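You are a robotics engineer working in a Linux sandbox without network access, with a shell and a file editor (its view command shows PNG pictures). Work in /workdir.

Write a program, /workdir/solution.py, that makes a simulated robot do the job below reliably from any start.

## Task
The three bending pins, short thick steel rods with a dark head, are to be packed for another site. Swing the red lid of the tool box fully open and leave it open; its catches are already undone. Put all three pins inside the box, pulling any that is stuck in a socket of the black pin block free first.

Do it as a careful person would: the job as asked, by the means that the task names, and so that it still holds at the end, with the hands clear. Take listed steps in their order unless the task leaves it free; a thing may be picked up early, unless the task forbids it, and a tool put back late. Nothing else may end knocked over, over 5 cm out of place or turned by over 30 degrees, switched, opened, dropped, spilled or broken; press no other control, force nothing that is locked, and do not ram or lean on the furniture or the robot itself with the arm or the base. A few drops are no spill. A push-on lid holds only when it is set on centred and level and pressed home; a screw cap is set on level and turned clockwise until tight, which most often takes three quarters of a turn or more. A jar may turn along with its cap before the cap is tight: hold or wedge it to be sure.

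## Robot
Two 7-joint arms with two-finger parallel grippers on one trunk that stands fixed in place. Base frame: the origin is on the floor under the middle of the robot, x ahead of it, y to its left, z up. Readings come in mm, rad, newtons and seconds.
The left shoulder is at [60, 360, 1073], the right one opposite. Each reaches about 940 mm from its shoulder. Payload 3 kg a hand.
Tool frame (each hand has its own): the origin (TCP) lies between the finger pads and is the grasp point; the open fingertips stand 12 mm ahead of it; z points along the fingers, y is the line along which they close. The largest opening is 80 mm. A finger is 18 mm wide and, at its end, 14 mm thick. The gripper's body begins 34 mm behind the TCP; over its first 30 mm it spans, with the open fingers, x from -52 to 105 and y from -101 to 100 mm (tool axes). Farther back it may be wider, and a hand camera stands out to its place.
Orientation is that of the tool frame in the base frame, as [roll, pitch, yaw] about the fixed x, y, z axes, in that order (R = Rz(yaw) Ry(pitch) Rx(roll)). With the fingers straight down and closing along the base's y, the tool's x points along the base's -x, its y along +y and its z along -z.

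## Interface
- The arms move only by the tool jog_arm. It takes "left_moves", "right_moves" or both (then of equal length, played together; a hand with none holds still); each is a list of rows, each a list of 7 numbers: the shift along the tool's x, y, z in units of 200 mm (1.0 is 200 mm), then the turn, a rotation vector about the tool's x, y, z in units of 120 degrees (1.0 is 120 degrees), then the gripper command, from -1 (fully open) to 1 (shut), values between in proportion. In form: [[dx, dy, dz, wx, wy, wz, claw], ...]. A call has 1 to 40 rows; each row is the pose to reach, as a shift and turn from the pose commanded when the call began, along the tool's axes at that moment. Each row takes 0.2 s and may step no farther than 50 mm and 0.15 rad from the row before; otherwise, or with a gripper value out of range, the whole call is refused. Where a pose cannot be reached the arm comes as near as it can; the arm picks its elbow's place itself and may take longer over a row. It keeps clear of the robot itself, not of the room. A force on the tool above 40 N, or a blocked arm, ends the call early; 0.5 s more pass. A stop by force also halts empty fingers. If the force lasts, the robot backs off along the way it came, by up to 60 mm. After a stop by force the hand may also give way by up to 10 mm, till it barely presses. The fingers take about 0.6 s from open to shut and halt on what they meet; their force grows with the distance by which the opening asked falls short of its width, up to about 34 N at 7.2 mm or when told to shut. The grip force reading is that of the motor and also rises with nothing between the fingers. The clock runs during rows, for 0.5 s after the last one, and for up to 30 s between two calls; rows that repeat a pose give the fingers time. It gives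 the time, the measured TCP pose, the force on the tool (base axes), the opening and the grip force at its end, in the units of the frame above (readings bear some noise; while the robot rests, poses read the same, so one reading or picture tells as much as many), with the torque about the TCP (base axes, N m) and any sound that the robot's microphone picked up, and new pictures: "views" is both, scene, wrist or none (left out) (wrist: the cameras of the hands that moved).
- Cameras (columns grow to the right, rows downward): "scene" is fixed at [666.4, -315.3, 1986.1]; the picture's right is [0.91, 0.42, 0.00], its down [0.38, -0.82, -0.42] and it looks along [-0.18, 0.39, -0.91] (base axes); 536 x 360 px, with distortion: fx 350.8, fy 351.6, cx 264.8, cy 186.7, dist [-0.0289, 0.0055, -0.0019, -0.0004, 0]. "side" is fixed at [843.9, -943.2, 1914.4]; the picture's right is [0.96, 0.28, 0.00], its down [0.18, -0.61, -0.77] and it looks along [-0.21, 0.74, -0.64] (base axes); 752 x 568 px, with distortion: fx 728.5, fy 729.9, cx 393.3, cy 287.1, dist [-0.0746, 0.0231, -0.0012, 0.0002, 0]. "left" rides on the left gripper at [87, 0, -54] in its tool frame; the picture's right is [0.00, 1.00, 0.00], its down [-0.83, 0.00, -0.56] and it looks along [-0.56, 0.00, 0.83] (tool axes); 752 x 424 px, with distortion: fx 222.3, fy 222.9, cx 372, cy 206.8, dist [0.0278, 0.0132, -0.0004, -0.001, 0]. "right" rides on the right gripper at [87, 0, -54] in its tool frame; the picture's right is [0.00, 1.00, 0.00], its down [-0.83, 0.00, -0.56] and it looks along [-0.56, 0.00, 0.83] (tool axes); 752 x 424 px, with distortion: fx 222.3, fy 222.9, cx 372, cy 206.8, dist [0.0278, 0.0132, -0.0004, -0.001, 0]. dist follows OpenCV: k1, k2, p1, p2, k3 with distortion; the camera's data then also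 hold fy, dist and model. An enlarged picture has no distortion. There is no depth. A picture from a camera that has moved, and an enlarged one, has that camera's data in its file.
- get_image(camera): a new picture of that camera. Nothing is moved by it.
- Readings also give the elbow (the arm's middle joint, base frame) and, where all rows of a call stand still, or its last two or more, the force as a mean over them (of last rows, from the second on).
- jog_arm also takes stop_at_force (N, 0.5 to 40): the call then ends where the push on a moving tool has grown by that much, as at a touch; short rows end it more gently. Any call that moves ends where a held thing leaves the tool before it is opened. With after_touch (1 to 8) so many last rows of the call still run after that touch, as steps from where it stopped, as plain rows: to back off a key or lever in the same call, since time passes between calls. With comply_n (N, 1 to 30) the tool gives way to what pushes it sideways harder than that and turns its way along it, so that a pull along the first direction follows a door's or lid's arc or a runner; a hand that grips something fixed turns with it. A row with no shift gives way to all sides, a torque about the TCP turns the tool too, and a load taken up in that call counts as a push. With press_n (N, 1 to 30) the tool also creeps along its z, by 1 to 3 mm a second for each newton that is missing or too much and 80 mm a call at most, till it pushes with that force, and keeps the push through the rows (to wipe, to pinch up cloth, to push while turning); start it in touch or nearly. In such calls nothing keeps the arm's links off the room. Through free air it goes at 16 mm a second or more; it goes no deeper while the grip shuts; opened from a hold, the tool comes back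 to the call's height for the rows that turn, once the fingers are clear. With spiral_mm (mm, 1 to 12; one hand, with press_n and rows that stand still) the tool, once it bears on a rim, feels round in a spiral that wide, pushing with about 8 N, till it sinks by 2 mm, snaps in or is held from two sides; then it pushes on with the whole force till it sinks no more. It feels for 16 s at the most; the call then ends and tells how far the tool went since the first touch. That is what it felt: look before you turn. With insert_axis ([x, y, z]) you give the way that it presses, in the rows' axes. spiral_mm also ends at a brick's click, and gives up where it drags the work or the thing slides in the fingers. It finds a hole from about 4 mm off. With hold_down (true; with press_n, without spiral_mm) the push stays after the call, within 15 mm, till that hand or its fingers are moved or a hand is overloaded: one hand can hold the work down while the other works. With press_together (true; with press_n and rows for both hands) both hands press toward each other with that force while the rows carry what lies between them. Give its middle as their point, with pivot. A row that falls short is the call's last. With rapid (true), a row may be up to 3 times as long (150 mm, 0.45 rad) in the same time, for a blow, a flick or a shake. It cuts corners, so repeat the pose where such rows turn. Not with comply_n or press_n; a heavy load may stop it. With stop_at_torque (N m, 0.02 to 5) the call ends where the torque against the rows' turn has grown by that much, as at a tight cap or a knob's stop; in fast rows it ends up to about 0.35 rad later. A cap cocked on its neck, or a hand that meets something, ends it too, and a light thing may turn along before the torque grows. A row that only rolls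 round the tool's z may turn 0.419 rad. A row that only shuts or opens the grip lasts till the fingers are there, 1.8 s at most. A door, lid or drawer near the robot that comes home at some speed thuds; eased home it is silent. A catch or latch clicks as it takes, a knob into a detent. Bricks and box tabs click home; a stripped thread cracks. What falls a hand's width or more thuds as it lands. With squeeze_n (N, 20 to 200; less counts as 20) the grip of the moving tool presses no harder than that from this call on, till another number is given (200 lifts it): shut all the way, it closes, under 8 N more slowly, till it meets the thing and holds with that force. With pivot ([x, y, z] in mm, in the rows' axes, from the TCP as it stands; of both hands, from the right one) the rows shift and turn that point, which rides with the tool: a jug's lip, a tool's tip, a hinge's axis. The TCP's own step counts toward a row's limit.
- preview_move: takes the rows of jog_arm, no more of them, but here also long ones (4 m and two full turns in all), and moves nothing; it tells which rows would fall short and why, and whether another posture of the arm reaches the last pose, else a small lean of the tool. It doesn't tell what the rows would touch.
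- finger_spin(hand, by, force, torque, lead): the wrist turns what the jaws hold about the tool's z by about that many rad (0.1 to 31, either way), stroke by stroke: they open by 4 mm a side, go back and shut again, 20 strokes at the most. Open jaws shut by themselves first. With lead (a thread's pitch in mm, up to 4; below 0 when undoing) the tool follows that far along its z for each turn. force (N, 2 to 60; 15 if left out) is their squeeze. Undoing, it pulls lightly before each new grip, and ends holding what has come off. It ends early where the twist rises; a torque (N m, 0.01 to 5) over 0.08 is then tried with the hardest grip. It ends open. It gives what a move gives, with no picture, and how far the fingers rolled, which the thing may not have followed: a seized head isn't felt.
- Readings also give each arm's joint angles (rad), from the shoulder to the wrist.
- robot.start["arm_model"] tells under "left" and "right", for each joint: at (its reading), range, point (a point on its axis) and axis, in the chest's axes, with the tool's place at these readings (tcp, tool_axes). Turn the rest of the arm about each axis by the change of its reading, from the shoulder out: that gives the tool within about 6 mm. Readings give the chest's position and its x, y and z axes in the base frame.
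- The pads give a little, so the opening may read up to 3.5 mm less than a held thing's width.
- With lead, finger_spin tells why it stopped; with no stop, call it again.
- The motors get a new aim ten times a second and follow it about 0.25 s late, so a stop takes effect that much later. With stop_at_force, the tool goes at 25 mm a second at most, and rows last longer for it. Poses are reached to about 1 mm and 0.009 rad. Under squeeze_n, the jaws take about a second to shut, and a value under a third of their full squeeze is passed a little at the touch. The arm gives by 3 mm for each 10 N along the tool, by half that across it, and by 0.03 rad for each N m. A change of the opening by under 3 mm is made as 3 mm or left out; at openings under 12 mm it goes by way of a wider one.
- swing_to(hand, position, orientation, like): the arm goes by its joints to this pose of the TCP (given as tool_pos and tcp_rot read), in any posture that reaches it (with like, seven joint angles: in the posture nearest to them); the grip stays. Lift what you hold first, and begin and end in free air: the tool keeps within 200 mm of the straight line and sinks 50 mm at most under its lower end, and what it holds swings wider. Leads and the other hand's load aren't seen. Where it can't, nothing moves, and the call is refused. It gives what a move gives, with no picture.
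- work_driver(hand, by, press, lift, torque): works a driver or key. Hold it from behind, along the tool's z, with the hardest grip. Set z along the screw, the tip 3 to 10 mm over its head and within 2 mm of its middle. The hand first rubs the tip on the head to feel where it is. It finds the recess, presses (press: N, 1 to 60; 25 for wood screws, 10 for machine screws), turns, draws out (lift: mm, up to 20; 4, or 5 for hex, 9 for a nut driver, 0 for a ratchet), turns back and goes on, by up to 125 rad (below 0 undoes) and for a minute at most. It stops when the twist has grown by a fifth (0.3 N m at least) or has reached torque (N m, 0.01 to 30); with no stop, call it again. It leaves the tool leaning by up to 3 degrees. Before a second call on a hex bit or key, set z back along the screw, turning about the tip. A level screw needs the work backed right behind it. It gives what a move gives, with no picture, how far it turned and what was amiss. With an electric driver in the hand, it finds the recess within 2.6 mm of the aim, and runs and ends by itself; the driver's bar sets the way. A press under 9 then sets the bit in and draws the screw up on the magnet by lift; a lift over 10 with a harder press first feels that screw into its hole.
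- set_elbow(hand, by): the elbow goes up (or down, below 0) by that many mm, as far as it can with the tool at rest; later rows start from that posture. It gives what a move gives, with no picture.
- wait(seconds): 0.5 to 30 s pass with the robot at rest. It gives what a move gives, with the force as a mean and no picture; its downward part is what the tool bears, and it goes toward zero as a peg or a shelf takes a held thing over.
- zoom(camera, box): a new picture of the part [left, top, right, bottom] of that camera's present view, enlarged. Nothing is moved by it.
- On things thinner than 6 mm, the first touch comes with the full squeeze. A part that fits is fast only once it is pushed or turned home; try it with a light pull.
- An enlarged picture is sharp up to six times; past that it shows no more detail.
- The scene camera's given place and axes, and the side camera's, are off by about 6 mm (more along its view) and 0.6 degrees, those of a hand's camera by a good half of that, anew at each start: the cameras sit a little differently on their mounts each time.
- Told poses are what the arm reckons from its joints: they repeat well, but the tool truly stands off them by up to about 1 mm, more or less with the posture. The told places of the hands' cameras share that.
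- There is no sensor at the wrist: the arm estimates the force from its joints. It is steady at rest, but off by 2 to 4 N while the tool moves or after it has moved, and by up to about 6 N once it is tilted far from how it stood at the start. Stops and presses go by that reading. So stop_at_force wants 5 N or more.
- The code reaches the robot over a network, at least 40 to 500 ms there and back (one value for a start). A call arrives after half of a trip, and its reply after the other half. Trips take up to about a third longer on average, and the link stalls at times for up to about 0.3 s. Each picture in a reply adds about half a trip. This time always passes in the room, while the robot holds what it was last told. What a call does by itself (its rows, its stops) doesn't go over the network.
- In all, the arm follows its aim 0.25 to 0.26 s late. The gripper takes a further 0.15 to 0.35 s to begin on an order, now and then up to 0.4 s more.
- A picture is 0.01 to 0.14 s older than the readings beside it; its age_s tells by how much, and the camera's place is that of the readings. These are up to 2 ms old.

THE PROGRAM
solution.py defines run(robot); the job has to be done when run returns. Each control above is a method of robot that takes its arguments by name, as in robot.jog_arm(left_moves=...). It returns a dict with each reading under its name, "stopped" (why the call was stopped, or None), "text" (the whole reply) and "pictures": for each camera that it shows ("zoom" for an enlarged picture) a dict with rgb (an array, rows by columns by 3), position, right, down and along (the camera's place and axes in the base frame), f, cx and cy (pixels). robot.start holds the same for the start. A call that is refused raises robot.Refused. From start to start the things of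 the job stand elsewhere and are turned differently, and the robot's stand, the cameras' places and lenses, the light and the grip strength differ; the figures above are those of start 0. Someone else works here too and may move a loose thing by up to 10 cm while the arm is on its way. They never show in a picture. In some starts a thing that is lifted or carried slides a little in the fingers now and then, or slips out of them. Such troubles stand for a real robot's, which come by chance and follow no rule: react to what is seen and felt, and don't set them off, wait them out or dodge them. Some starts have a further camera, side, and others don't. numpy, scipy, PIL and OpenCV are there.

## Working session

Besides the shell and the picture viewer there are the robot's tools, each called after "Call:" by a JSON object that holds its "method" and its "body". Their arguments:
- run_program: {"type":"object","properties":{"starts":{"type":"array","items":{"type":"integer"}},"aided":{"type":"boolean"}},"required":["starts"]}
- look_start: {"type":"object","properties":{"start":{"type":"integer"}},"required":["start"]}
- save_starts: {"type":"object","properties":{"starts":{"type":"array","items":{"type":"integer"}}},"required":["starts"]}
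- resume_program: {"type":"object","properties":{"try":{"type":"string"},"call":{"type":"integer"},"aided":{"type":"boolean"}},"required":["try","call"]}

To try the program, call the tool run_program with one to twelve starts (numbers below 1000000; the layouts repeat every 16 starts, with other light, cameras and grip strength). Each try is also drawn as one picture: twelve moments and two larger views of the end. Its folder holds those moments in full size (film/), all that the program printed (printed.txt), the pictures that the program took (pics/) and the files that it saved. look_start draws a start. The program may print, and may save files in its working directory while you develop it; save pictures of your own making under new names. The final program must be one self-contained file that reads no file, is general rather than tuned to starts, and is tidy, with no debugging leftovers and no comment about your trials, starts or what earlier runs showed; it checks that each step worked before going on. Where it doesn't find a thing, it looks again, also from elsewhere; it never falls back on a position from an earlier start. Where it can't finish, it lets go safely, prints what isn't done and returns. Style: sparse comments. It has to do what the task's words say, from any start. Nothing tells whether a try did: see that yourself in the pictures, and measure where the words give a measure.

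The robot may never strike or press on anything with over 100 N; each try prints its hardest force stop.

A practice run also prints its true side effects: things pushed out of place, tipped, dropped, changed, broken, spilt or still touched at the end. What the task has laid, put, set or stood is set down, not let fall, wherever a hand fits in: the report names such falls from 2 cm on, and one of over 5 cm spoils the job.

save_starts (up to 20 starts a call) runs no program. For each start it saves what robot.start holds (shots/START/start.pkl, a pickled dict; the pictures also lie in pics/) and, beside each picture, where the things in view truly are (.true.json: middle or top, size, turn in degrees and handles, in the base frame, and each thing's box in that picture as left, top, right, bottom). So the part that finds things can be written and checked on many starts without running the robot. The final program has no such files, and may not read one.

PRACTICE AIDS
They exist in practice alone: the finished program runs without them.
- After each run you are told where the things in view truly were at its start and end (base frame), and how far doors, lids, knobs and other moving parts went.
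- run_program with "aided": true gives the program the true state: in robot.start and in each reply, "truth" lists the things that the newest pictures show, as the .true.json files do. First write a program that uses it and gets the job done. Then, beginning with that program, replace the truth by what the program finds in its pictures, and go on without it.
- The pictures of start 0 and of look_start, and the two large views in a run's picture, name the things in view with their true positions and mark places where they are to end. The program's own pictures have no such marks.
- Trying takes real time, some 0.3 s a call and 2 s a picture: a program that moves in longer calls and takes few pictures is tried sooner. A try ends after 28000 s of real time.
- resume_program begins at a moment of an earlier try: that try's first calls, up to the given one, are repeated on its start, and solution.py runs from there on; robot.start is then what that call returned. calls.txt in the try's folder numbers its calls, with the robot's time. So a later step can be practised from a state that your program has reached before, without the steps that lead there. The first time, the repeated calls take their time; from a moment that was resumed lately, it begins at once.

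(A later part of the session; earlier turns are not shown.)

```bash
cd /workdir; ls; ls dev runs view | head -120; wc -l dev/*.py; cat dev/p0_head.py dev/p1_kin.py
```

```text
dev
pics
runs
shots
solution.py
start0
view
dev:
base.py
dbg.py
geo.py
kin0.py
mock.py
mockrun.py
mont.py
p0_head.py
p1_kin.py
p2_opts.py
p3_arm.py
p5_job.py
probe1.py
probe2.py
probe3.py
probe4.py
reach.py
truth_eyes.py
util.py

runs:
002_start0
003_start5
004_start5
005_start5

view:
a.png
b.png
left_0.png
left_8.png
right_0.png
right_8.png
scene_0.png
scene_8.png
side_0.png
side_12.png
side_4.png
side_8.png
   45 dev/base.py
   11 dev/dbg.py
   16 dev/geo.py
   26 dev/kin0.py
   39 dev/mock.py
   20 dev/mockrun.py
   15 dev/mont.py
  150 dev/p0_head.py
  154 dev/p1_kin.py
  132 dev/p2_opts.py
   95 dev/p3_arm.py
  276 dev/p5_job.py
   23 dev/probe1.py
   34 dev/probe2.py
   20 dev/probe3.py
   52 dev/probe4.py
   39 dev/reach.py
   39 dev/truth_eyes.py
   13 dev/util.py
 1199 total
"""Opens the tool box by the tab of its lid and lays the three bending pins inside.

Lengths are in mm and angles in rad, in the robot's base frame unless said otherwise.
"""
from dataclasses import dataclass, replace

import cv2
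import numpy as np
from scipy import ndimage, optimize
from scipy.spatial.transform import Rotation

X, Y, Z = np.eye(3)
DEG = np.pi / 180

# Tool box, in its own frame: x to the front, y along the hinge, z up from the bench.
BOX_HALF = (105.0, 200.0)
WALL, FLOOR, RIM, LID_TOP, HANDLE_TOP = 4.0, 4.0, 124.0, 176.0, 210.0
HINGE = np.array([-108.5, 0.0, RIM])
TAB = np.array([111.5, 0.0, 130.0])
TAB_HALF = np.array([6.0, 35.0, 5.0])
LID_OPEN = 105 * DEG

# Pins and pin block.
PIN_LENGTH, HEAD_LENGTH, SHAFT_RADIUS, HEAD_RADIUS = 115.0, 15.0, 10.0, 12.5
BLOCK_HALF = (74.0, 28.0)
BLOCK_PLATE, SOCKET_TOP, SOCKET_PITCH = 8.0, 45.0, 50.0

FINGERTIP = 12.0
CAMERA = np.array([87.0, 0.0, -54.0])
BENCH = 900.0
WANTED_GAP = 14.0


class Trouble(Exception):
    """A step did not work; the caller may look again and retry."""


def unit(v):
    v = np.asarray(v, float)
    return v / np.linalg.norm(v, axis=-1, keepdims=True)


def turn(axis, angle):
    return Rotation.from_rotvec(np.asarray(axis, float) * angle).as_matrix()


def heading(angle):
    return np.array([np.cos(angle), np.sin(angle), 0.0])


def hand_frame(yaw, pitch=0.0, roll=0.0):
    """Fingers down, camera side toward yaw; pitch raises the camera side."""
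    x = heading(yaw)
    return np.column_stack([x, np.cross(-Z, x), -Z]) @ turn(X, roll) @ turn(Y, pitch)


def blend(a, b, t):
    spin = Rotation.from_matrix(a[1].T @ b[1]).as_rotvec()
    return a[0] + (b[0] - a[0]) * t, a[1] @ turn(spin, t)


def solid(centre, half, axes=np.eye(3)):
    return np.asarray(centre, float), axes, np.asarray(half, float)


def distance_to(points, solids):
    nearest = np.full(points.shape[:-1], np.inf)
    for centre, axes, half in solids:
        q = np.abs((points - centre) @ axes) - half
        outside = np.sqrt((np.maximum(q, 0) ** 2).sum(-1))
        nearest = np.minimum(nearest, outside + np.minimum(q.max(-1), 0))
    return nearest


@dataclass
class Box:
    origin: np.ndarray
    yaw: float
    lid: float = 0.0

    @property
    def axes(self):
        return turn(Z, self.yaw)

    @property
    def lid_axes(self):
        return self.axes @ turn(Y, -self.lid)

    def on_body(self, local):
        return self.origin + np.asarray(local, float) @ self.axes.T

    def on_lid(self, local):
        return self.on_body(HINGE) + (np.asarray(local, float) - HINGE) @ self.lid_axes.T

    def local(self, point):
        return (point - self.origin) @ self.axes

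    def holds(self, point):
        x, y, z = self.local(point)
        return abs(x) < BOX_HALF[0] and abs(y) < BOX_HALF[1] and z < RIM

    def solids(self):
        a, b = BOX_HALF
        body = []
        for s in (-1, 1):
            body += [([s * (a - WALL / 2), 0, RIM / 2], [WALL / 2, b, RIM / 2]),
                     ([0, s * (b - WALL / 2), RIM / 2], [a, WALL / 2, RIM / 2]),
                     ([a + 22, s * 112, 86], [23, 22, 14])]
        lid = [([0, 0, (RIM + LID_TOP) / 2], [a, b, (LID_TOP - RIM) / 2]),
               ([0, 0, (LID_TOP + HANDLE_TOP) / 2], [10, 76, (HANDLE_TOP - LID_TOP) / 2])]
        if self.lid > LID_OPEN - 5 * DEG:
            lid.append((TAB, [TAB_HALF[0], 135, TAB_HALF[2]]))
        return ([solid(self.on_body(c), h, self.axes) for c, h in body]
                + [solid(self.on_lid(c), h, self.lid_axes) for c, h in lid])


@dataclass
class Pin:
    top: np.ndarray
    way: np.ndarray

    def at(self, length):
        return self.top + self.way * length

    @property
    def middle(self):
        return self.at(PIN_LENGTH / 2)

    @property
    def upright(self):
        return self.way[2] < -0.8

    def solids(self):
        side = unit(np.cross(self.way, X if self.upright else Z))
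        axes = np.column_stack([self.way, side, np.cross(self.way, side)])
        return [solid(self.middle, [PIN_LENGTH / 2, HEAD_RADIUS, HEAD_RADIUS], axes)]


@dataclass
class Block:
    origin: np.ndarray
    yaw: float

    def sockets(self):
        return [self.origin + heading(self.yaw) * SOCKET_PITCH * k for k in (-1, 0, 1)]

    def solids(self):
        return [solid(self.origin, [*BLOCK_HALF, SOCKET_TOP], turn(Z, self.yaw))]


class Chain:
    """Kinematics of one arm, for many postures at once, and its shape as spheres."""

    def __init__(self, start, side):
        model = start["arm_model"][side]
        chest = np.array(start["chest axes"]).T
        place = np.array(start["chest position"])
        self.mirror = 1 if side == "right" else -1
        self.rest = np.array(model["at"])
        self.low, self.high = np.array(model["range"]).T
        self.point = np.array(model["point"]) @ chest.T + place
        self.axis = unit(model["axis"]) @ chest.T
        self.tcp = chest @ model["tcp"] + place
        self.tool = Rotation.from_matrix(chest @ np.array(model["tool_axes"]).T).as_matrix()
        self.cross = np.array([np.cross(np.eye(3), a) for a in self.axis])
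        self.arm_spheres = self._arm_spheres()

    def _arm_spheres(self):
        shoulder, _, upper, elbow, wrist = self.point[:5]
        forearm = self.axis[4] * np.sign(self.axis[4] @ (elbow - wrist))
        inner = self.axis[5] * self.mirror
        spheres = [(2, shoulder + (upper - shoulder) * t, 62) for t in (0.3, 0.55, 0.8)]
        spheres += [(3, elbow + self.axis[3] * s, 62) for s in (-50, 0, 50)]
        spheres += [(4, wrist + forearm * t, 58) for t in (0, 160, 210, 260, 310)]
        spheres += [(4, wrist + forearm * t + inner * s, r)
                    for t, s, r in ((0, 50, 55), (0, 88, 45), (50, 90, 42), (100, 85, 42), (150, 55, 48))]
        spheres += [(5, self.tcp - self.tool[:, 2] * t, r) for t, r in ((165, 46), (205, 52), (245, 46))]
        return [np.array(column) for column in zip(*spheres)]

    def hand_spheres(self, opening, load=()):
        """Rows of x, y, z, radius in the tool frame; the fingers and the load come last."""
        body = [(0, y, -54, 21) for y in np.linspace(-81, 81, 10)]
        body += [(0, y, -84, 25) for y in np.linspace(-77, 77, 7)]
        body += [(0, 0, -120, 45), (-34, 0, -56, 20), (-34, 0, -86, 20), (93, 0, -62, 21), (62, 0, -82, 12)]
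        body += [(t, -t * self.mirror, -120, r) for t, r in ((30, 34), (55, 28))]
        ends = [(0, s * (opening / 2 + y), z, r)
                for s in (-1, 1) for y, z, r in ((6, 3, 9), (9, -10, 10), (14, -24, 12))]
        return np.array(body + ends + list(load), float), len(body)

    def links(self, postures):
        angle = (postures - self.rest)[..., None, None]
        R = np.eye(3) + np.sin(angle) * self.cross + (1 - np.cos(angle)) * (self.cross @ self.cross)
        t = self.point - (R @ self.point[:, :, None])[..., 0]
        for i in range(1, 7):
            t[:, i] = t[:, i - 1] + (R[:, i - 1] @ t[:, i, :, None])[..., 0]
            R[:, i] = R[:, i - 1] @ R[:, i]
        return R, t

    def forward(self, postures):
        R, t = self.links(np.atleast_2d(postures))
        return R[:, 6] @ self.tcp + t[:, 6], R[:, 6] @ self.tool

    def solve(self, postures, place, frame, rounds):
        """Least-motion steps toward the poses; gives the postures and whether they got there."""
        for _ in range(rounds):
            R, t = self.links(postures)
            tcp = R[:, 6] @ self.tcp + t[:, 6]
            D = frame @ (R[:, 6] @ self.tool).transpose(0, 2, 1)
            spin = (D[:, [2, 0, 1], [1, 2, 0]] - D[:, [1, 2, 0], [2, 0, 1]]) / 2
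            angle = np.arctan2(np.linalg.norm(spin, axis=1), (np.trace(D, axis1=1, axis2=2) - 1) / 2)
            error = np.hstack([(place - tcp) / 300, unit(spin + 1e-12) * angle[:, None]])
            axis = (R @ self.axis[:, :, None])[..., 0]
            lever = tcp[:, None] - (R @ self.point[:, :, None])[..., 0] - t
            J = np.concatenate([np.cross(axis, lever) / 300, axis], 2)
            step = (J @ np.linalg.solve(J.transpose(0, 2, 1) @ J + 1e-3 * np.eye(6), error[..., None]))[..., 0]
            step /= np.maximum(1, np.abs(step).max(1, keepdims=True) / 0.5)
            postures = np.clip(postures + step, self.low, self.high)
        return postures, np.linalg.norm(error, axis=1) < 4e-3

    def seeds(self, place, frame, rng):
        """Varied elbow-up postures that point the arm and the hand roughly the right way."""
        n = len(place)
        offset = place - self.point[0]
        bearing = np.arctan2(offset[:, 1], offset[:, 0]) * self.mirror
        swivel = rng.uniform(-1.5, 1.5, n)
        postures = np.column_stack([bearing - 0.8 * swivel, rng.uniform(0.1, 0.8, n), swivel, rng.uniform(1.1, 2, n),
                                    -0.5 * swivel, rng.uniform(1, 1.8, n), np.zeros(n)])
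        side = np.einsum("nij,ni->nj", self.forward(postures)[1], frame[:, :, 0])
        middle = (self.low[6] + self.high[6]) / 2 + rng.uniform(-0.7, 0.7, n)
        twist = np.arctan2(side[:, 1], side[:, 0]) * self.mirror
        postures[:, 6] = (twist - middle + np.pi) % (2 * np.pi) - np.pi + middle
        return np.clip(postures, self.low, self.high)

    def joint_room(self, postures):
        room = np.minimum(postures - self.low, self.high - postures).min(1)
        return np.minimum(room, postures[:, 3] - 0.55)  # the arm is straight near 0.47

    def spheres(self, postures, hand):
        R, t = self.links(postures)
        link, centre, radius = self.arm_spheres
        arm = (R[:, link] @ centre[:, :, None])[..., 0] + t[:, link]
        tool = (hand[:, :3] @ self.tool.T + self.tcp) @ R[:, 6].transpose(0, 2, 1) + t[:, 6, None]
        return np.concatenate([arm, tool], 1), np.concatenate([radius + 12, hand[:, 3]])


@dataclass
class Room:
    """What one arm has to keep clear of. The fingers and their load may come down to the bench."""
    bench: float
    solids: list
    other_arm: tuple

    def clearance(self, chain, postures, hand, with_fingers=True):
        shape, n_body = hand
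        centres, radii = chain.spheres(postures, shape if with_fingers else shape[:n_body])
        gaps = distance_to(centres, self.solids) - radii
        n = len(chain.arm_spheres[0]) + n_body
        gaps[:, :n] = np.minimum(gaps[:, :n], centres[:, :n, 2] - radii[:n] - self.bench - FLOOR)
        others, other_radii = self.other_arm
        square = (centres ** 2).sum(-1)[..., None] - 2 * centres @ others.T + (others ** 2).sum(-1)
        apart = (np.sqrt(np.maximum(square, 0)) - other_radii).min(-1) - radii - 20
        return np.minimum(gaps, apart).min(1)


@dataclass
class Plan:
    score: float
    gap: float
    poses: list
    postures: np.ndarray
    note: object


def best_plans(chain, options, rooms, hand, rng, now, with_fingers=True, tries=12, keep=8):
    """Ranks options (cost, poses, note), each followed from several first postures."""
    steps = len(options[0][1])
    rooms = rooms if isinstance(rooms, list) else [rooms] * steps
    places = np.array([[p for p, _ in poses] for _, poses, _ in options])
    frames = np.array([[R for _, R in poses] for _, poses, _ in options])
    which = np.repeat(np.arange(len(options)), tries)
    postures = chain.seeds(places[which, 0], frames[which, 0], rng)
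    postures[::tries] = now
    path = np.zeros((len(which), 0, 7))
    gap = np.full(len(which), WANTED_GAP)
    slack = np.full(len(which), 0.3)
    for k in range(steps):
        postures, reached = chain.solve(postures, places[which, k], frames[which, k], 5 if k else 18)
        slack = np.minimum(slack, chain.joint_room(postures))
        good = reached & (slack > 0.08)
        if good.any():
            gap[good] = np.minimum(gap[good], rooms[k].clearance(chain, postures[good], hand, with_fingers))
        good &= gap > 1
        path = np.concatenate([path, postures[:, None]], 1)[good]
        which, postures, gap, slack = which[good], postures[good], gap[good], slack[good]
        if not good.any():
            return []
    cost = np.array([option[0] for option in options])[which]
    elbow = chain.spheres(path[:, 0], hand[0])[0][:, 4, 2] - chain.point[0, 2]
    score = (25 * np.sqrt(gap / WANTED_GAP) + 30 * slack - cost - np.abs(path[:, 0] - now).sum(1) * 0.6
             - np.abs(path[:, :, 2]).max(1) * 2 - np.maximum(0, 170 - elbow) * 0.1)
    return [Plan(score[i], gap[i], options[which[i]][1], path[i], options[which[i]][2])
            for i in np.argsort(-score)[:keep]]
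```

```bash
cd /workdir; cat dev/p2_opts.py dev/p3_arm.py
```

```text
TAB_GRIP = TAB + [2.0, 0, 0]
PAD_CORNER = np.array([4.0, 0.0, 7.0])
NECK, HEAD = 28.0, 9.0
APPROACH_OPENING, RELEASE_OPENING = 42.0, 30.0
PIN_SPACING = 46.0


@dataclass
class Grip:
    """A pin in the pads: its end on the camera's side lies reach from the TCP and dips by slope."""
    slope: float
    reach: float
    head_first: bool = False

    def load(self):
        way = np.array([np.cos(self.slope), 0, np.sin(self.slope)])
        return [(*(way * t), 12) for t in np.linspace(self.reach - PIN_LENGTH + 10, self.reach - 10, 6)]

    def laid(self, spot, yaw):
        way = heading(yaw)
        end = spot + way * self.reach + Z * 11
        return Pin(end, -way) if self.head_first else Pin(end - way * PIN_LENGTH, way)


def backed_off(pose, distance):
    return pose[0] - pose[1][:, 2] * distance, pose[1]


def raised(pose, height):
    return pose[0] + Z * height, pose[1]


def lid_swing(box, first_lean, last_lean, side, steps):
    """The pads pinch the tab's two ends with their leading corner, and the tab swivels between them."""
    poses = []
    for t in np.linspace(0, 1, steps):
        lean = first_lean + (last_lean - first_lean) * t
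        frame = hand_frame(box.yaw + (np.pi if side > 0 else 0), lean * side)
        grip = replace(box, lid=t * LID_OPEN).on_lid(TAB_GRIP)
        poses.append((grip - frame @ (PAD_CORNER * [side, 1, 1]), frame))
    return poses


def lid_options(box):
    options = []
    for side, leans in ((1, (22, 30, 40)), (-1, (32, 40, 48))):
        for first in leans:
            for last in (60, 45, 30, 15, 0, -15):
                note = first * DEG, last * DEG, side
                swing = lid_swing(box, *note, 9)
                poses = [backed_off(swing[0], 90)] + swing + [backed_off(swing[-1], 40)]
                options.append((abs(first - 30) * 0.1 + abs(last - 5) * 0.1 + (side < 0) * 3, poses, note))
    return options


def pick_options(pin):
    """Poses: above, close above, grip, half lifted, lifted."""
    options = []
    if pin.upright:
        for yaw in np.arange(0, 360, 15) * DEG:
            for length, lean in ((NECK, 15), (NECK, 25), (NECK, 35), (NECK, 45), (HEAD, 20), (HEAD, 35)):
                grip = pin.at(length), hand_frame(yaw, -lean * DEG)
                poses = [backed_off(grip, 80), backed_off(grip, 40), grip, raised(grip, 30), raised(grip, 55)]
                options.append((abs(lean - 25) * 0.15 + (length == HEAD) * 9, poses,
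                                Grip((90 - lean) * DEG, PIN_LENGTH - length)))
        return options
    along = np.arctan2(pin.way[1], pin.way[0])
    for head_first in (False, True):
        for pitch in (0, 10, 20):
            for roll in (0, -12, 12):
                for reach in (60, 72, 50):
                    middle = pin.at(reach if head_first else PIN_LENGTH - reach)
                    grip = (middle + Z * (3 + 0.14 * pitch + 0.3 * abs(roll)),
                            hand_frame(along + np.pi * head_first, pitch * DEG, roll * DEG))
                    poses = [raised(grip, 110), raised(grip, 45), grip, raised(grip, 20), raised(grip, 50)]
                    options.append((pitch * 0.15 + abs(roll) * 0.6 + abs(reach - 60) * 0.15, poses,
                                    Grip(pitch * DEG, reach, head_first)))
    return options


def lay_poses(spot, yaw, roll, grip, height):
    """Lowers a held pin from over height till it lies level with the TCP over spot.

    A steep pin is set down on its end and swivels in the pads as the hand sinks.
    """
    if grip.slope < 25 * DEG:
        pitch = max(grip.slope, 0)
        end = spot + Z * (FINGERTIP + 2.5 + 8 * pitch + 18 * abs(roll)), hand_frame(yaw, pitch, roll)
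        return [raised(end, h) for h in (height + 45, *np.linspace(height * 0.8, 20, 4), 10, 0)]
    first = min(grip.slope, 48 * DEG)
    poses = []
    for t in np.linspace(0, 1, 5):
        dip = first + (3 * DEG - first) * t
        place = spot + heading(yaw) * grip.reach * (1 - np.cos(dip)) * 0.5
        place = place + Z * (grip.reach * np.sin(dip) + SHAFT_RADIUS * np.cos(dip) + 18 * abs(roll) * t)
        poses.append((place, hand_frame(yaw, (grip.slope - first) * (1 - t), roll)))
    return [raised(poses[0], height + 35), raised(poses[0], height / 2 + 10)] + poses


def gap_between(a, b):
    along = np.linspace(0, PIN_LENGTH, 12)[:, None]
    return np.linalg.norm(a.at(along)[:, None, :2] - b.at(along)[None, :, :2], axis=2).min()


def box_options(box, grip, packed, shoulder):
    """Places across the box, filled from the end nearest to the arm."""
    near = np.sign(box.local(shoulder)[1])
    options = []
    for y in np.linspace(-86, 86, 23):
        for way in (1, -1):
            for skew, roll in ((0, 0), (0, -10), (0, 10), (-20, 0), (20, 0)):
                yaw = box.yaw + (way < 0) * np.pi + skew * DEG
                spot = box.on_body([-28 * way, y, FLOOR])
                laid = grip.laid(spot, yaw)
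                if all(gap_between(laid, pin) >= PIN_SPACING for pin in packed):
                    cost = (86 - y * near) * 0.06 + abs(roll) * 0.5 + abs(skew) * 0.3
                    options.append((cost, lay_poses(spot, yaw, roll * DEG, grip, RIM), laid))
    return options


def look_options(target, yaws, distance, elevations=(67, 55, 78)):
    """Hand poses whose camera has the target well clear of the fingers. yaws: (cost, yaw)."""
    options = []
    for cost, yaw in yaws:
        for rank, elevation in enumerate(np.array(elevations) * DEG):
            for scale in (1.0, 0.85, 1.15):
                frame = hand_frame(yaw, elevation - 67 * DEG)
                camera = target + distance * scale * (heading(yaw) * np.cos(elevation) + Z * np.sin(elevation))
                options.append((cost + 2 * rank + 15 * abs(scale - 1), [(camera - frame @ CAMERA, frame)], None))
    return options


class Arm:
    """Moves one arm and keeps its latest readings."""

    def __init__(self, rig, side):
        self.rig, self.side = rig, side
        self.chain = Chain(rig.robot.start, side)
        self.aim = self.pose
        self.claw = -1.0

    def reading(self, name):
        return np.array(self.rig.reply[f"{self.side}_{name}"], float)

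    @property
    def pose(self):
        return self.reading("tool_pos"), Rotation.from_euler("xyz", self.reading("tcp_rot")).as_matrix()

    @property
    def posture(self):
        return self.reading("joint angles")

    @property
    def opening(self):
        return float(self.reading("opening"))

    def jog(self, poses, step=30.0, **options):
        """Goes through the poses in straight lines; tells whether it got to the last one."""
        path, last = [], self.aim
        for pose in poses:
            angle = Rotation.from_matrix(last[1].T @ pose[1]).magnitude()
            n = int(max(np.linalg.norm(pose[0] - last[0]) / step, angle / min(0.12, step / 100))) + 1
            path += [blend(last, pose, (k + 1) / n) for k in range(n)]
            last = pose
        for first in range(0, len(path), 40):
            part = path[first:first + 40]
            place, frame = self.aim
            rows = [[*((p - place) @ frame / 200).tolist(),
                     *(Rotation.from_matrix(frame.T @ R).as_rotvec() / (120 * DEG)).tolist(), self.claw]
                    for p, R in part]
            self.rig.reply = self.rig.robot.jog_arm(**{f"{self.side}_moves": rows}, **options)
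            self.aim = part[-1]
            if self.rig.reply["stopped"] or not self.is_at(self.aim, 12, 0.08):
                self.aim = self.pose
                return False
        return True

    def is_at(self, pose, distance, angle):
        place, frame = self.pose
        return (np.linalg.norm(place - pose[0]) < distance
                and Rotation.from_matrix(frame.T @ pose[1]).magnitude() < angle)

    def set_fingers(self, opening, **options):
        self.claw = float(np.clip(1 - opening / 40, -1, 1))
        self.jog([self.aim] * 5, **options)

    def swing(self, posture):
        place, frame = (value[0] for value in self.chain.forward(posture))
        try:
            self.rig.reply = self.rig.robot.swing_to(
                hand=self.side, position=place.tolist(), like=posture.tolist(),
                orientation=Rotation.from_matrix(frame).as_euler("xyz").tolist())
        except self.rig.robot.Refused as why:
            raise Trouble(f"the {self.side} arm cannot swing there: {why}") from None
        self.aim = place, frame
        if self.rig.reply["stopped"] or not self.is_at(self.aim, 12, 0.08):
            self.aim = self.pose
            raise Trouble(f"the {self.side} arm was stopped on its way")

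    def route(self, goal, room, hand, rng):
        """Postures in short hops along a clear way to the goal, by two raised corners if need be."""
        chain, now, n = self.chain, self.posture, 240
        share = np.sort(rng.choice([0, 0, 0.25, 0.5, 0.75, 1, 1], (n, 2)), axis=1)
        corners = now + (goal - now) * share.reshape(-1, 1)
        place, frame = chain.forward(corners)
        size = np.repeat(np.linspace(0, 1, n) ** 0.7, 2)[:, None]
        shift = rng.uniform([-260, -170, 0], [60, 170, 330], (2 * n, 3)) * size
        corners = chain.solve(corners, place + shift, frame, 12)[0].reshape(n, 2, 7)
        ways = [[now, goal]] + [[now, a, b, goal] for a, b in corners]
        ends = room.clearance(chain, np.array([now, goal]), hand)
        for wanted in (14, 6):
            for way in ways:
                hops = []
                for a, b in zip(way, way[1:]):
                    change = np.abs((b - a) * [1, 1, 1, 1, 0.7, 0.7, 0.4]).max()
                    if change > 0.004:
                        hops += list(np.linspace(a, b, int(change / 0.55) + 2)[1:])
                stops = [now] + hops
                fine = np.vstack([now] + [np.linspace(a, b, 13)[1:] for a, b in zip(stops, stops[1:])])
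                from_ends = np.abs(fine[:, None] - [now, goal]).max(2)
                needed = np.minimum(wanted, (ends - 1 + 40 * from_ends).min(1))
                if (room.clearance(chain, fine, hand) >= needed).all() and \
                        (chain.joint_room(fine) > min(0.05, chain.joint_room(fine[:1])[0] - 0.01)).all():
                    return hops
        return None
```

```bash
cd /workdir; cat dev/p5_job.py dev/truth_eyes.py
```

```text
class Job:
    def __init__(self, robot):
        self.robot, self.reply = robot, robot.start
        self.rng = np.random.default_rng(1)
        self.arms = [Arm(self, "right"), Arm(self, "left")]
        self.box = self.block = None
        self.loose, self.packed = [], []
        self.parked = set()

    # Getting about

    def other(self, arm):
        return self.arms[1 - self.arms.index(arm)]

    def room(self, arm, box=None, without=None, alone=False):
        solids = [solid([-90, 0, 1200], [110, 45, 500])]
        things = [box or self.box, self.block] + [pin for pin in self.loose if pin is not without]
        for thing in things:
            solids += thing.solids() if thing else []
        farthest = max([700] + [c[0] + np.abs(axes[0]) @ half for c, axes, half in solids])
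        solids.append(solid([farthest + 620, 0, 1200], [500, 2000, 1000]))
        other = self.other(arm)
        centres, radii = other.chain.spheres(other.posture[None], other.chain.hand_spheres(80)[0])
        return Room(BENCH, solids, (centres[0] + Z * 5000 * alone, radii))

    def plans(self, arm, options, rooms, opening, **how):
        if not options:
            return []
        return best_plans(arm.chain, options, rooms, arm.chain.hand_spheres(opening), self.rng, arm.posture, **how)

    def travel(self, arm, plans, grip=None):
        """Swings to the first posture of the best plan that has a clear way, and gives that plan."""
        hand = arm.chain.hand_spheres(arm.opening, grip.load() if grip else ())
        room = self.room(arm)
        for plan in plans:
            hops = arm.route(plan.postures[0], room, hand, self.rng)
            if hops is None:
                continue
            self.parked.discard(arm)
            for hop in hops:
                arm.swing(hop)
                if grip:
                    self.check_hold(arm)
            return plan
        raise Trouble(f"the {arm.side} arm has no clear way")

    def park(self, arm):
        if arm in self.parked:
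            return
        place = np.array([280.0, -470.0 * arm.chain.mirror, 1380.0])
        options = [(0, [(place, hand_frame(yaw * DEG))], None) for yaw in range(0, 360, 45)]
        self.travel(arm, self.plans(arm, options, self.room(arm), 80))
        self.parked.add(arm)

    def nearest_arms(self, point):
        return sorted(self.arms, key=lambda arm: np.linalg.norm(arm.chain.point[0] - point))

    def look(self, options, arms):
        for arm in arms:
            if self.plans(arm, options, self.room(arm, alone=True), 80):
                self.park(self.other(arm))
                self.travel(arm, self.plans(arm, options, self.room(arm), 80))
                return self.eyes.view(arm)
        raise Trouble("no arm can look there")

    def look_at_box(self, arms=None):
        box = self.box
        opened = box.lid > 0
        yaws = [(abs(k) * 0.1, box.yaw + k * DEG) for k in (0, -25, 25, -50, 50)]
        yaws += [(cost + 6 + 10 * opened, yaw + np.pi) for cost, yaw in yaws]
        target = box.on_body([-20, 0, RIM] if opened else [20, 0, LID_TOP])
        options = look_options(target, yaws, 360 if opened else 280)
        return self.look(options, arms or self.nearest_arms(box.origin))

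    # Finding things

    def find_box(self):
        self.box = self.eyes.spot_box()
        for attempt in range(4):
            if self.box:
                box = self.eyes.fit_box([self.look_at_box()], self.box)
                if box:
                    self.box = box
                    return
            self.box = self.eyes.spot_box([self.look_over_bench(attempt + 2)]) or self.box
        raise Trouble("the tool box was not found")

    def look_over_bench(self, number):
        x, y, yaw = SURVEY[number % len(SURVEY)]
        target = np.array([x, y, BENCH])
        yaws = [(abs(k) * 0.15, (yaw + k) * DEG) for k in (0, -20, 20, -45, 45)]
        return self.look(look_options(target, yaws, 430), self.nearest_arms(target))

    def find_pins(self):
        views = []
        for number in range(len(SURVEY)):
            try:
                views.append(self.look_over_bench(number))
            except Trouble:
                continue
            if len(views) >= 3:
                self.block, self.loose = self.eyes.find_pins(views, self.box, self.block)
                if len(self.loose) + len(self.packed) >= 3:
                    return

    # The lid

    def lid_plans(self, arm, **how):
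        angles = [0, *np.linspace(0, LID_OPEN, 9), LID_OPEN]
        rooms = [self.room(arm, replace(self.box, lid=angle), **how) for angle in angles]
        return self.plans(arm, lid_options(self.box), rooms, 80, with_fingers=False, tries=24)

    def open_lid(self):
        choices = [(plans[0].score, arm) for arm in self.arms if (plans := self.lid_plans(arm, alone=True))]
        if not choices:
            raise Trouble("neither arm can swing the lid")
        arm = max(choices, key=lambda choice: choice[0])[1]
        self.park(self.other(arm))
        arm.set_fingers(80)
        plan = self.travel(arm, self.lid_plans(arm))
        try:
            for distance in (60, 0):
                box = self.eyes.fit_box([self.eyes.view(arm)], self.box, close=True)
                if box is None or np.linalg.norm(box.on_lid(TAB) - self.box.on_lid(TAB)) > 15:
                    raise Trouble("the tab is not where it was")
                self.box = box
                swing = lid_swing(box, *plan.note, 36)
                if not arm.jog([backed_off(swing[0], max(distance, 30)), backed_off(swing[0], distance)],
                               10, stop_at_force=10):
                    raise Trouble("the hand met something on its way to the tab")
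            arm.set_fingers(0, squeeze_n=20)
            for first in range(1, len(swing), 7):
                if abs(arm.opening - 2 * TAB_HALF[1]) > 5:
                    raise Trouble("the tab is not in the fingers")
                if not arm.jog(swing[first:first + 7], 13, stop_at_force=25):
                    arm.jog(swing[first::-1], 13, stop_at_force=25)
                    raise Trouble("the lid did not follow")
            self.box = replace(box, lid=LID_OPEN)
        finally:
            arm.set_fingers(80)
            arm.jog([backed_off(arm.aim, 40 if self.box.lid else 90)], stop_at_force=20)

    # The pins

    def check_hold(self, arm):
        if not 14 < arm.opening < 29:
            raise Trouble("the pin is not in the fingers")

    def pick_plans(self, arm, pin, **how):
        return self.plans(arm, pick_options(pin), self.room(arm, without=pin, **how), APPROACH_OPENING)

    def box_plans(self, arm, grip, **how):
        options = box_options(self.box, grip, self.packed, arm.chain.point[0])
        return self.plans(arm, options, self.room(arm, **how), RELEASE_OPENING, tries=8)

    def relay_plans(self, arm, grip, pin):
        """Places on the bench from which the other arm can take the pin."""
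        other = self.other(arm)
        places = []
        for spot in self.eyes.free_spots(self.box, self.loose):
            for yaw in np.arange(0, 360, 45) * DEG:
                laid = grip.laid(spot - heading(yaw) * (grip.reach - PIN_LENGTH / 2), yaw)
                places.append((spot - heading(yaw) * (grip.reach - PIN_LENGTH / 2), yaw, laid))
        options = [(0, pick_options(laid)[0][1], k) for k, (_, _, laid) in enumerate(places)]
        takes = self.plans(other, options, self.room(other, without=pin, alone=True), APPROACH_OPENING,
                           tries=4, keep=200)
        scores = {plan.note: plan.score for plan in takes[::-1]}
        options = [(-score, lay_poses(*places[k][:2], 0, grip, 50), places[k][2]) for k, score in scores.items()]
        return self.plans(arm, options, self.room(arm, without=pin, alone=True), RELEASE_OPENING)

    def choose_move(self):
        """The easiest pin, the arm for it, and whether that arm can take it all the way."""
        choices = []
        for arm in self.arms:
            picks = [(plans[0], pin) for pin in self.loose if (plans := self.pick_plans(arm, pin, alone=True))]
            if picks:
                plan, pin = max(picks, key=lambda pick: pick[0].score)
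                lays = self.box_plans(arm, plan.note, alone=True)
                direct = bool(lays) and lays[0].gap > 7
                if direct or self.relay_plans(arm, plan.note, pin):
                    choices.append((plan.score + 100 * direct, arm, pin, direct))
                elif lays:
                    choices.append((plan.score - 100, arm, pin, True))
        if not choices:
            raise Trouble("no pin can be taken to the box")
        return max(choices, key=lambda choice: choice[0])[1:]

    def pick(self, arm, pin):
        self.park(self.other(arm))
        arm.set_fingers(APPROACH_OPENING)
        plan = self.travel(arm, self.pick_plans(arm, pin))
        poses, shift = plan.poses, np.zeros(3)
        try:
            for stage in (1, 2):
                seen = self.eyes.refind_pin(self.eyes.view(arm), pin, self.block)
                if seen is None or np.linalg.norm(seen.middle - pin.middle) > 15 or seen.way @ pin.way < 0.985:
                    raise Trouble("the pin is not where it was")
                shift = seen.middle - pin.middle
                way = [(place + shift, frame) for place, frame in poses[1:stage + 1]]
                if not arm.jog(way, 10, stop_at_force=12):
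                    raise Trouble("the hand met something on its way to the pin")
            arm.set_fingers(0, squeeze_n=200)
            self.check_hold(arm)
            self.lift(arm, [(place + shift, frame) for place, frame in poses[2:]], pin)
            self.check_hold(arm)
        except Trouble:
            arm.set_fingers(APPROACH_OPENING)
            arm.jog([(poses[0][0] + shift, poses[0][1])], stop_at_force=20)
            raise
        self.loose = [p for p in self.loose if p is not pin]
        return plan.note

    def lift(self, arm, poses, pin):
        if arm.jog(poses[1:], 6, stop_at_force=36):
            return
        raise Trouble("the pin did not come free")

    def lay(self, arm, plans, grip):
        plan = self.travel(arm, plans, grip)
        self.eyes.view(arm)
        done = arm.jog(plan.poses[1:], 8, stop_at_force=25)
        self.check_hold(arm)
        if not done:
            arm.jog([plan.poses[0]], stop_at_force=25)
            raise Trouble("the pin met something on its way down")
        arm.set_fingers(RELEASE_OPENING)
        arm.jog([raised(arm.aim, plan.poses[0][0][2] - arm.aim[0][2])], stop_at_force=20)
        self.eyes.view(arm)
        return plan.note

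    def move_pin(self):
        arm, pin, direct = self.choose_move()
        grip = self.pick(arm, pin)
        if direct:
            self.packed.append(self.lay(arm, self.box_plans(arm, grip), grip))
        else:
            self.loose.append(self.lay(arm, self.relay_plans(arm, grip, None), grip))

    def take_stock(self):
        view = self.look_at_box()
        box = self.eyes.fit_box([view], self.box)
        if box is None:
            self.find_box()
            view = self.look_at_box()
        else:
            self.box = box
        self.packed = self.eyes.pins_in_box([view], self.box) if self.box.lid else []

    def do(self):
        self.find_box()
        self.find_pins()
        for _ in range(14):
            try:
                if not self.box.lid:
                    self.open_lid()
                    self.take_stock()
                elif len(self.packed) < 3:
                    self.move_pin()
                else:
                    self.take_stock()
                    if len(self.packed) >= 3 and self.box.lid:
                        break
            except Trouble as trouble:
                print("trouble:", trouble)
                self.take_stock()
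                self.find_pins()
        for arm in self.arms:
            self.park(arm)


SURVEY = [(620, -330, 180), (640, -200, -90), (600, -60, 180), (560, 200, 180), (560, -520, 180), (560, 450, 180)]


def run(robot):
    Job(robot).do()
class Eyes:
    def __init__(self,rig): self.rig=rig; self.known={}; self.note(rig.robot.start)
    def note(self,rep):
        for n in('tool box lid','bending pin'):
            t=[o for o in rep['truth'] if o['name']==n]
            if t: self.known[n]=t
    def view(self,arm):
        r=self.rig.robot.get_image(camera=arm.side); self.note(r); return r
    def spot_box(self,views=()):
        lid=self.known['tool box lid'][0]; ax=unit(lid['axis']); n=np.cross(Z,ax)
        if lid['now']<1: n=unit((np.array(lid['handles'][0])-lid['pivot'])*[1,1,0])
        o=np.array(lid['pivot'])+n*108.5; o[2]=900
        return Box(o,np.arctan2(n[1],n[0]),LID_OPEN if lid['now']>90 else 0.)
    def fit_box(self,views,guess,close=False): return self.spot_box()
    def pins(self,views):
        seen={}
        for v in views:
            for o in v['truth']:
                if o['name']=='bending pin': seen[tuple(o['centre'])]=o
        out=[]
        for c,o in seen.items():
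            way=-Z if o['tilt']<30 else heading((o['yaw']+self.rig.yaw_fix(o))*DEG)
            out.append(Pin(np.array(c)-way*57.5+Z*(o['tilt']>30),way))
        return out
    def find_pins(self,views,box,block):
        pins=[p for p in self.pins(views) if not box.holds(p.middle)]; up=[p for p in pins if p.upright]
        if block is None: block=Block(np.array([*np.mean([p.top for p in up],0)[:2],900]),np.pi/2)
        return block,pins
    def refind_pin(self,view,pin,block):
        c=[p for p in self.pins([view]) if np.linalg.norm(p.middle-pin.middle)<15]
        return Pin(c[0].middle-pin.way*57.5,pin.way) if c else None
    def pins_in_box(self,views,box): return [p for p in self.pins(views) if box.holds(p.middle)]
    def free_spots(self,box,loose):
        b=self.rig.block.origin; out=[]
        for x in np.arange(-260,-90,30):
            for y in np.arange(-100,400,30):
                p=b+[x,y,0]
                if distance_to(p[None]+Z*50,box.solids()+sum([q.solids() for q in loose],[]))[0]>85 and not box.holds(p): out.append(p)
        return out
```

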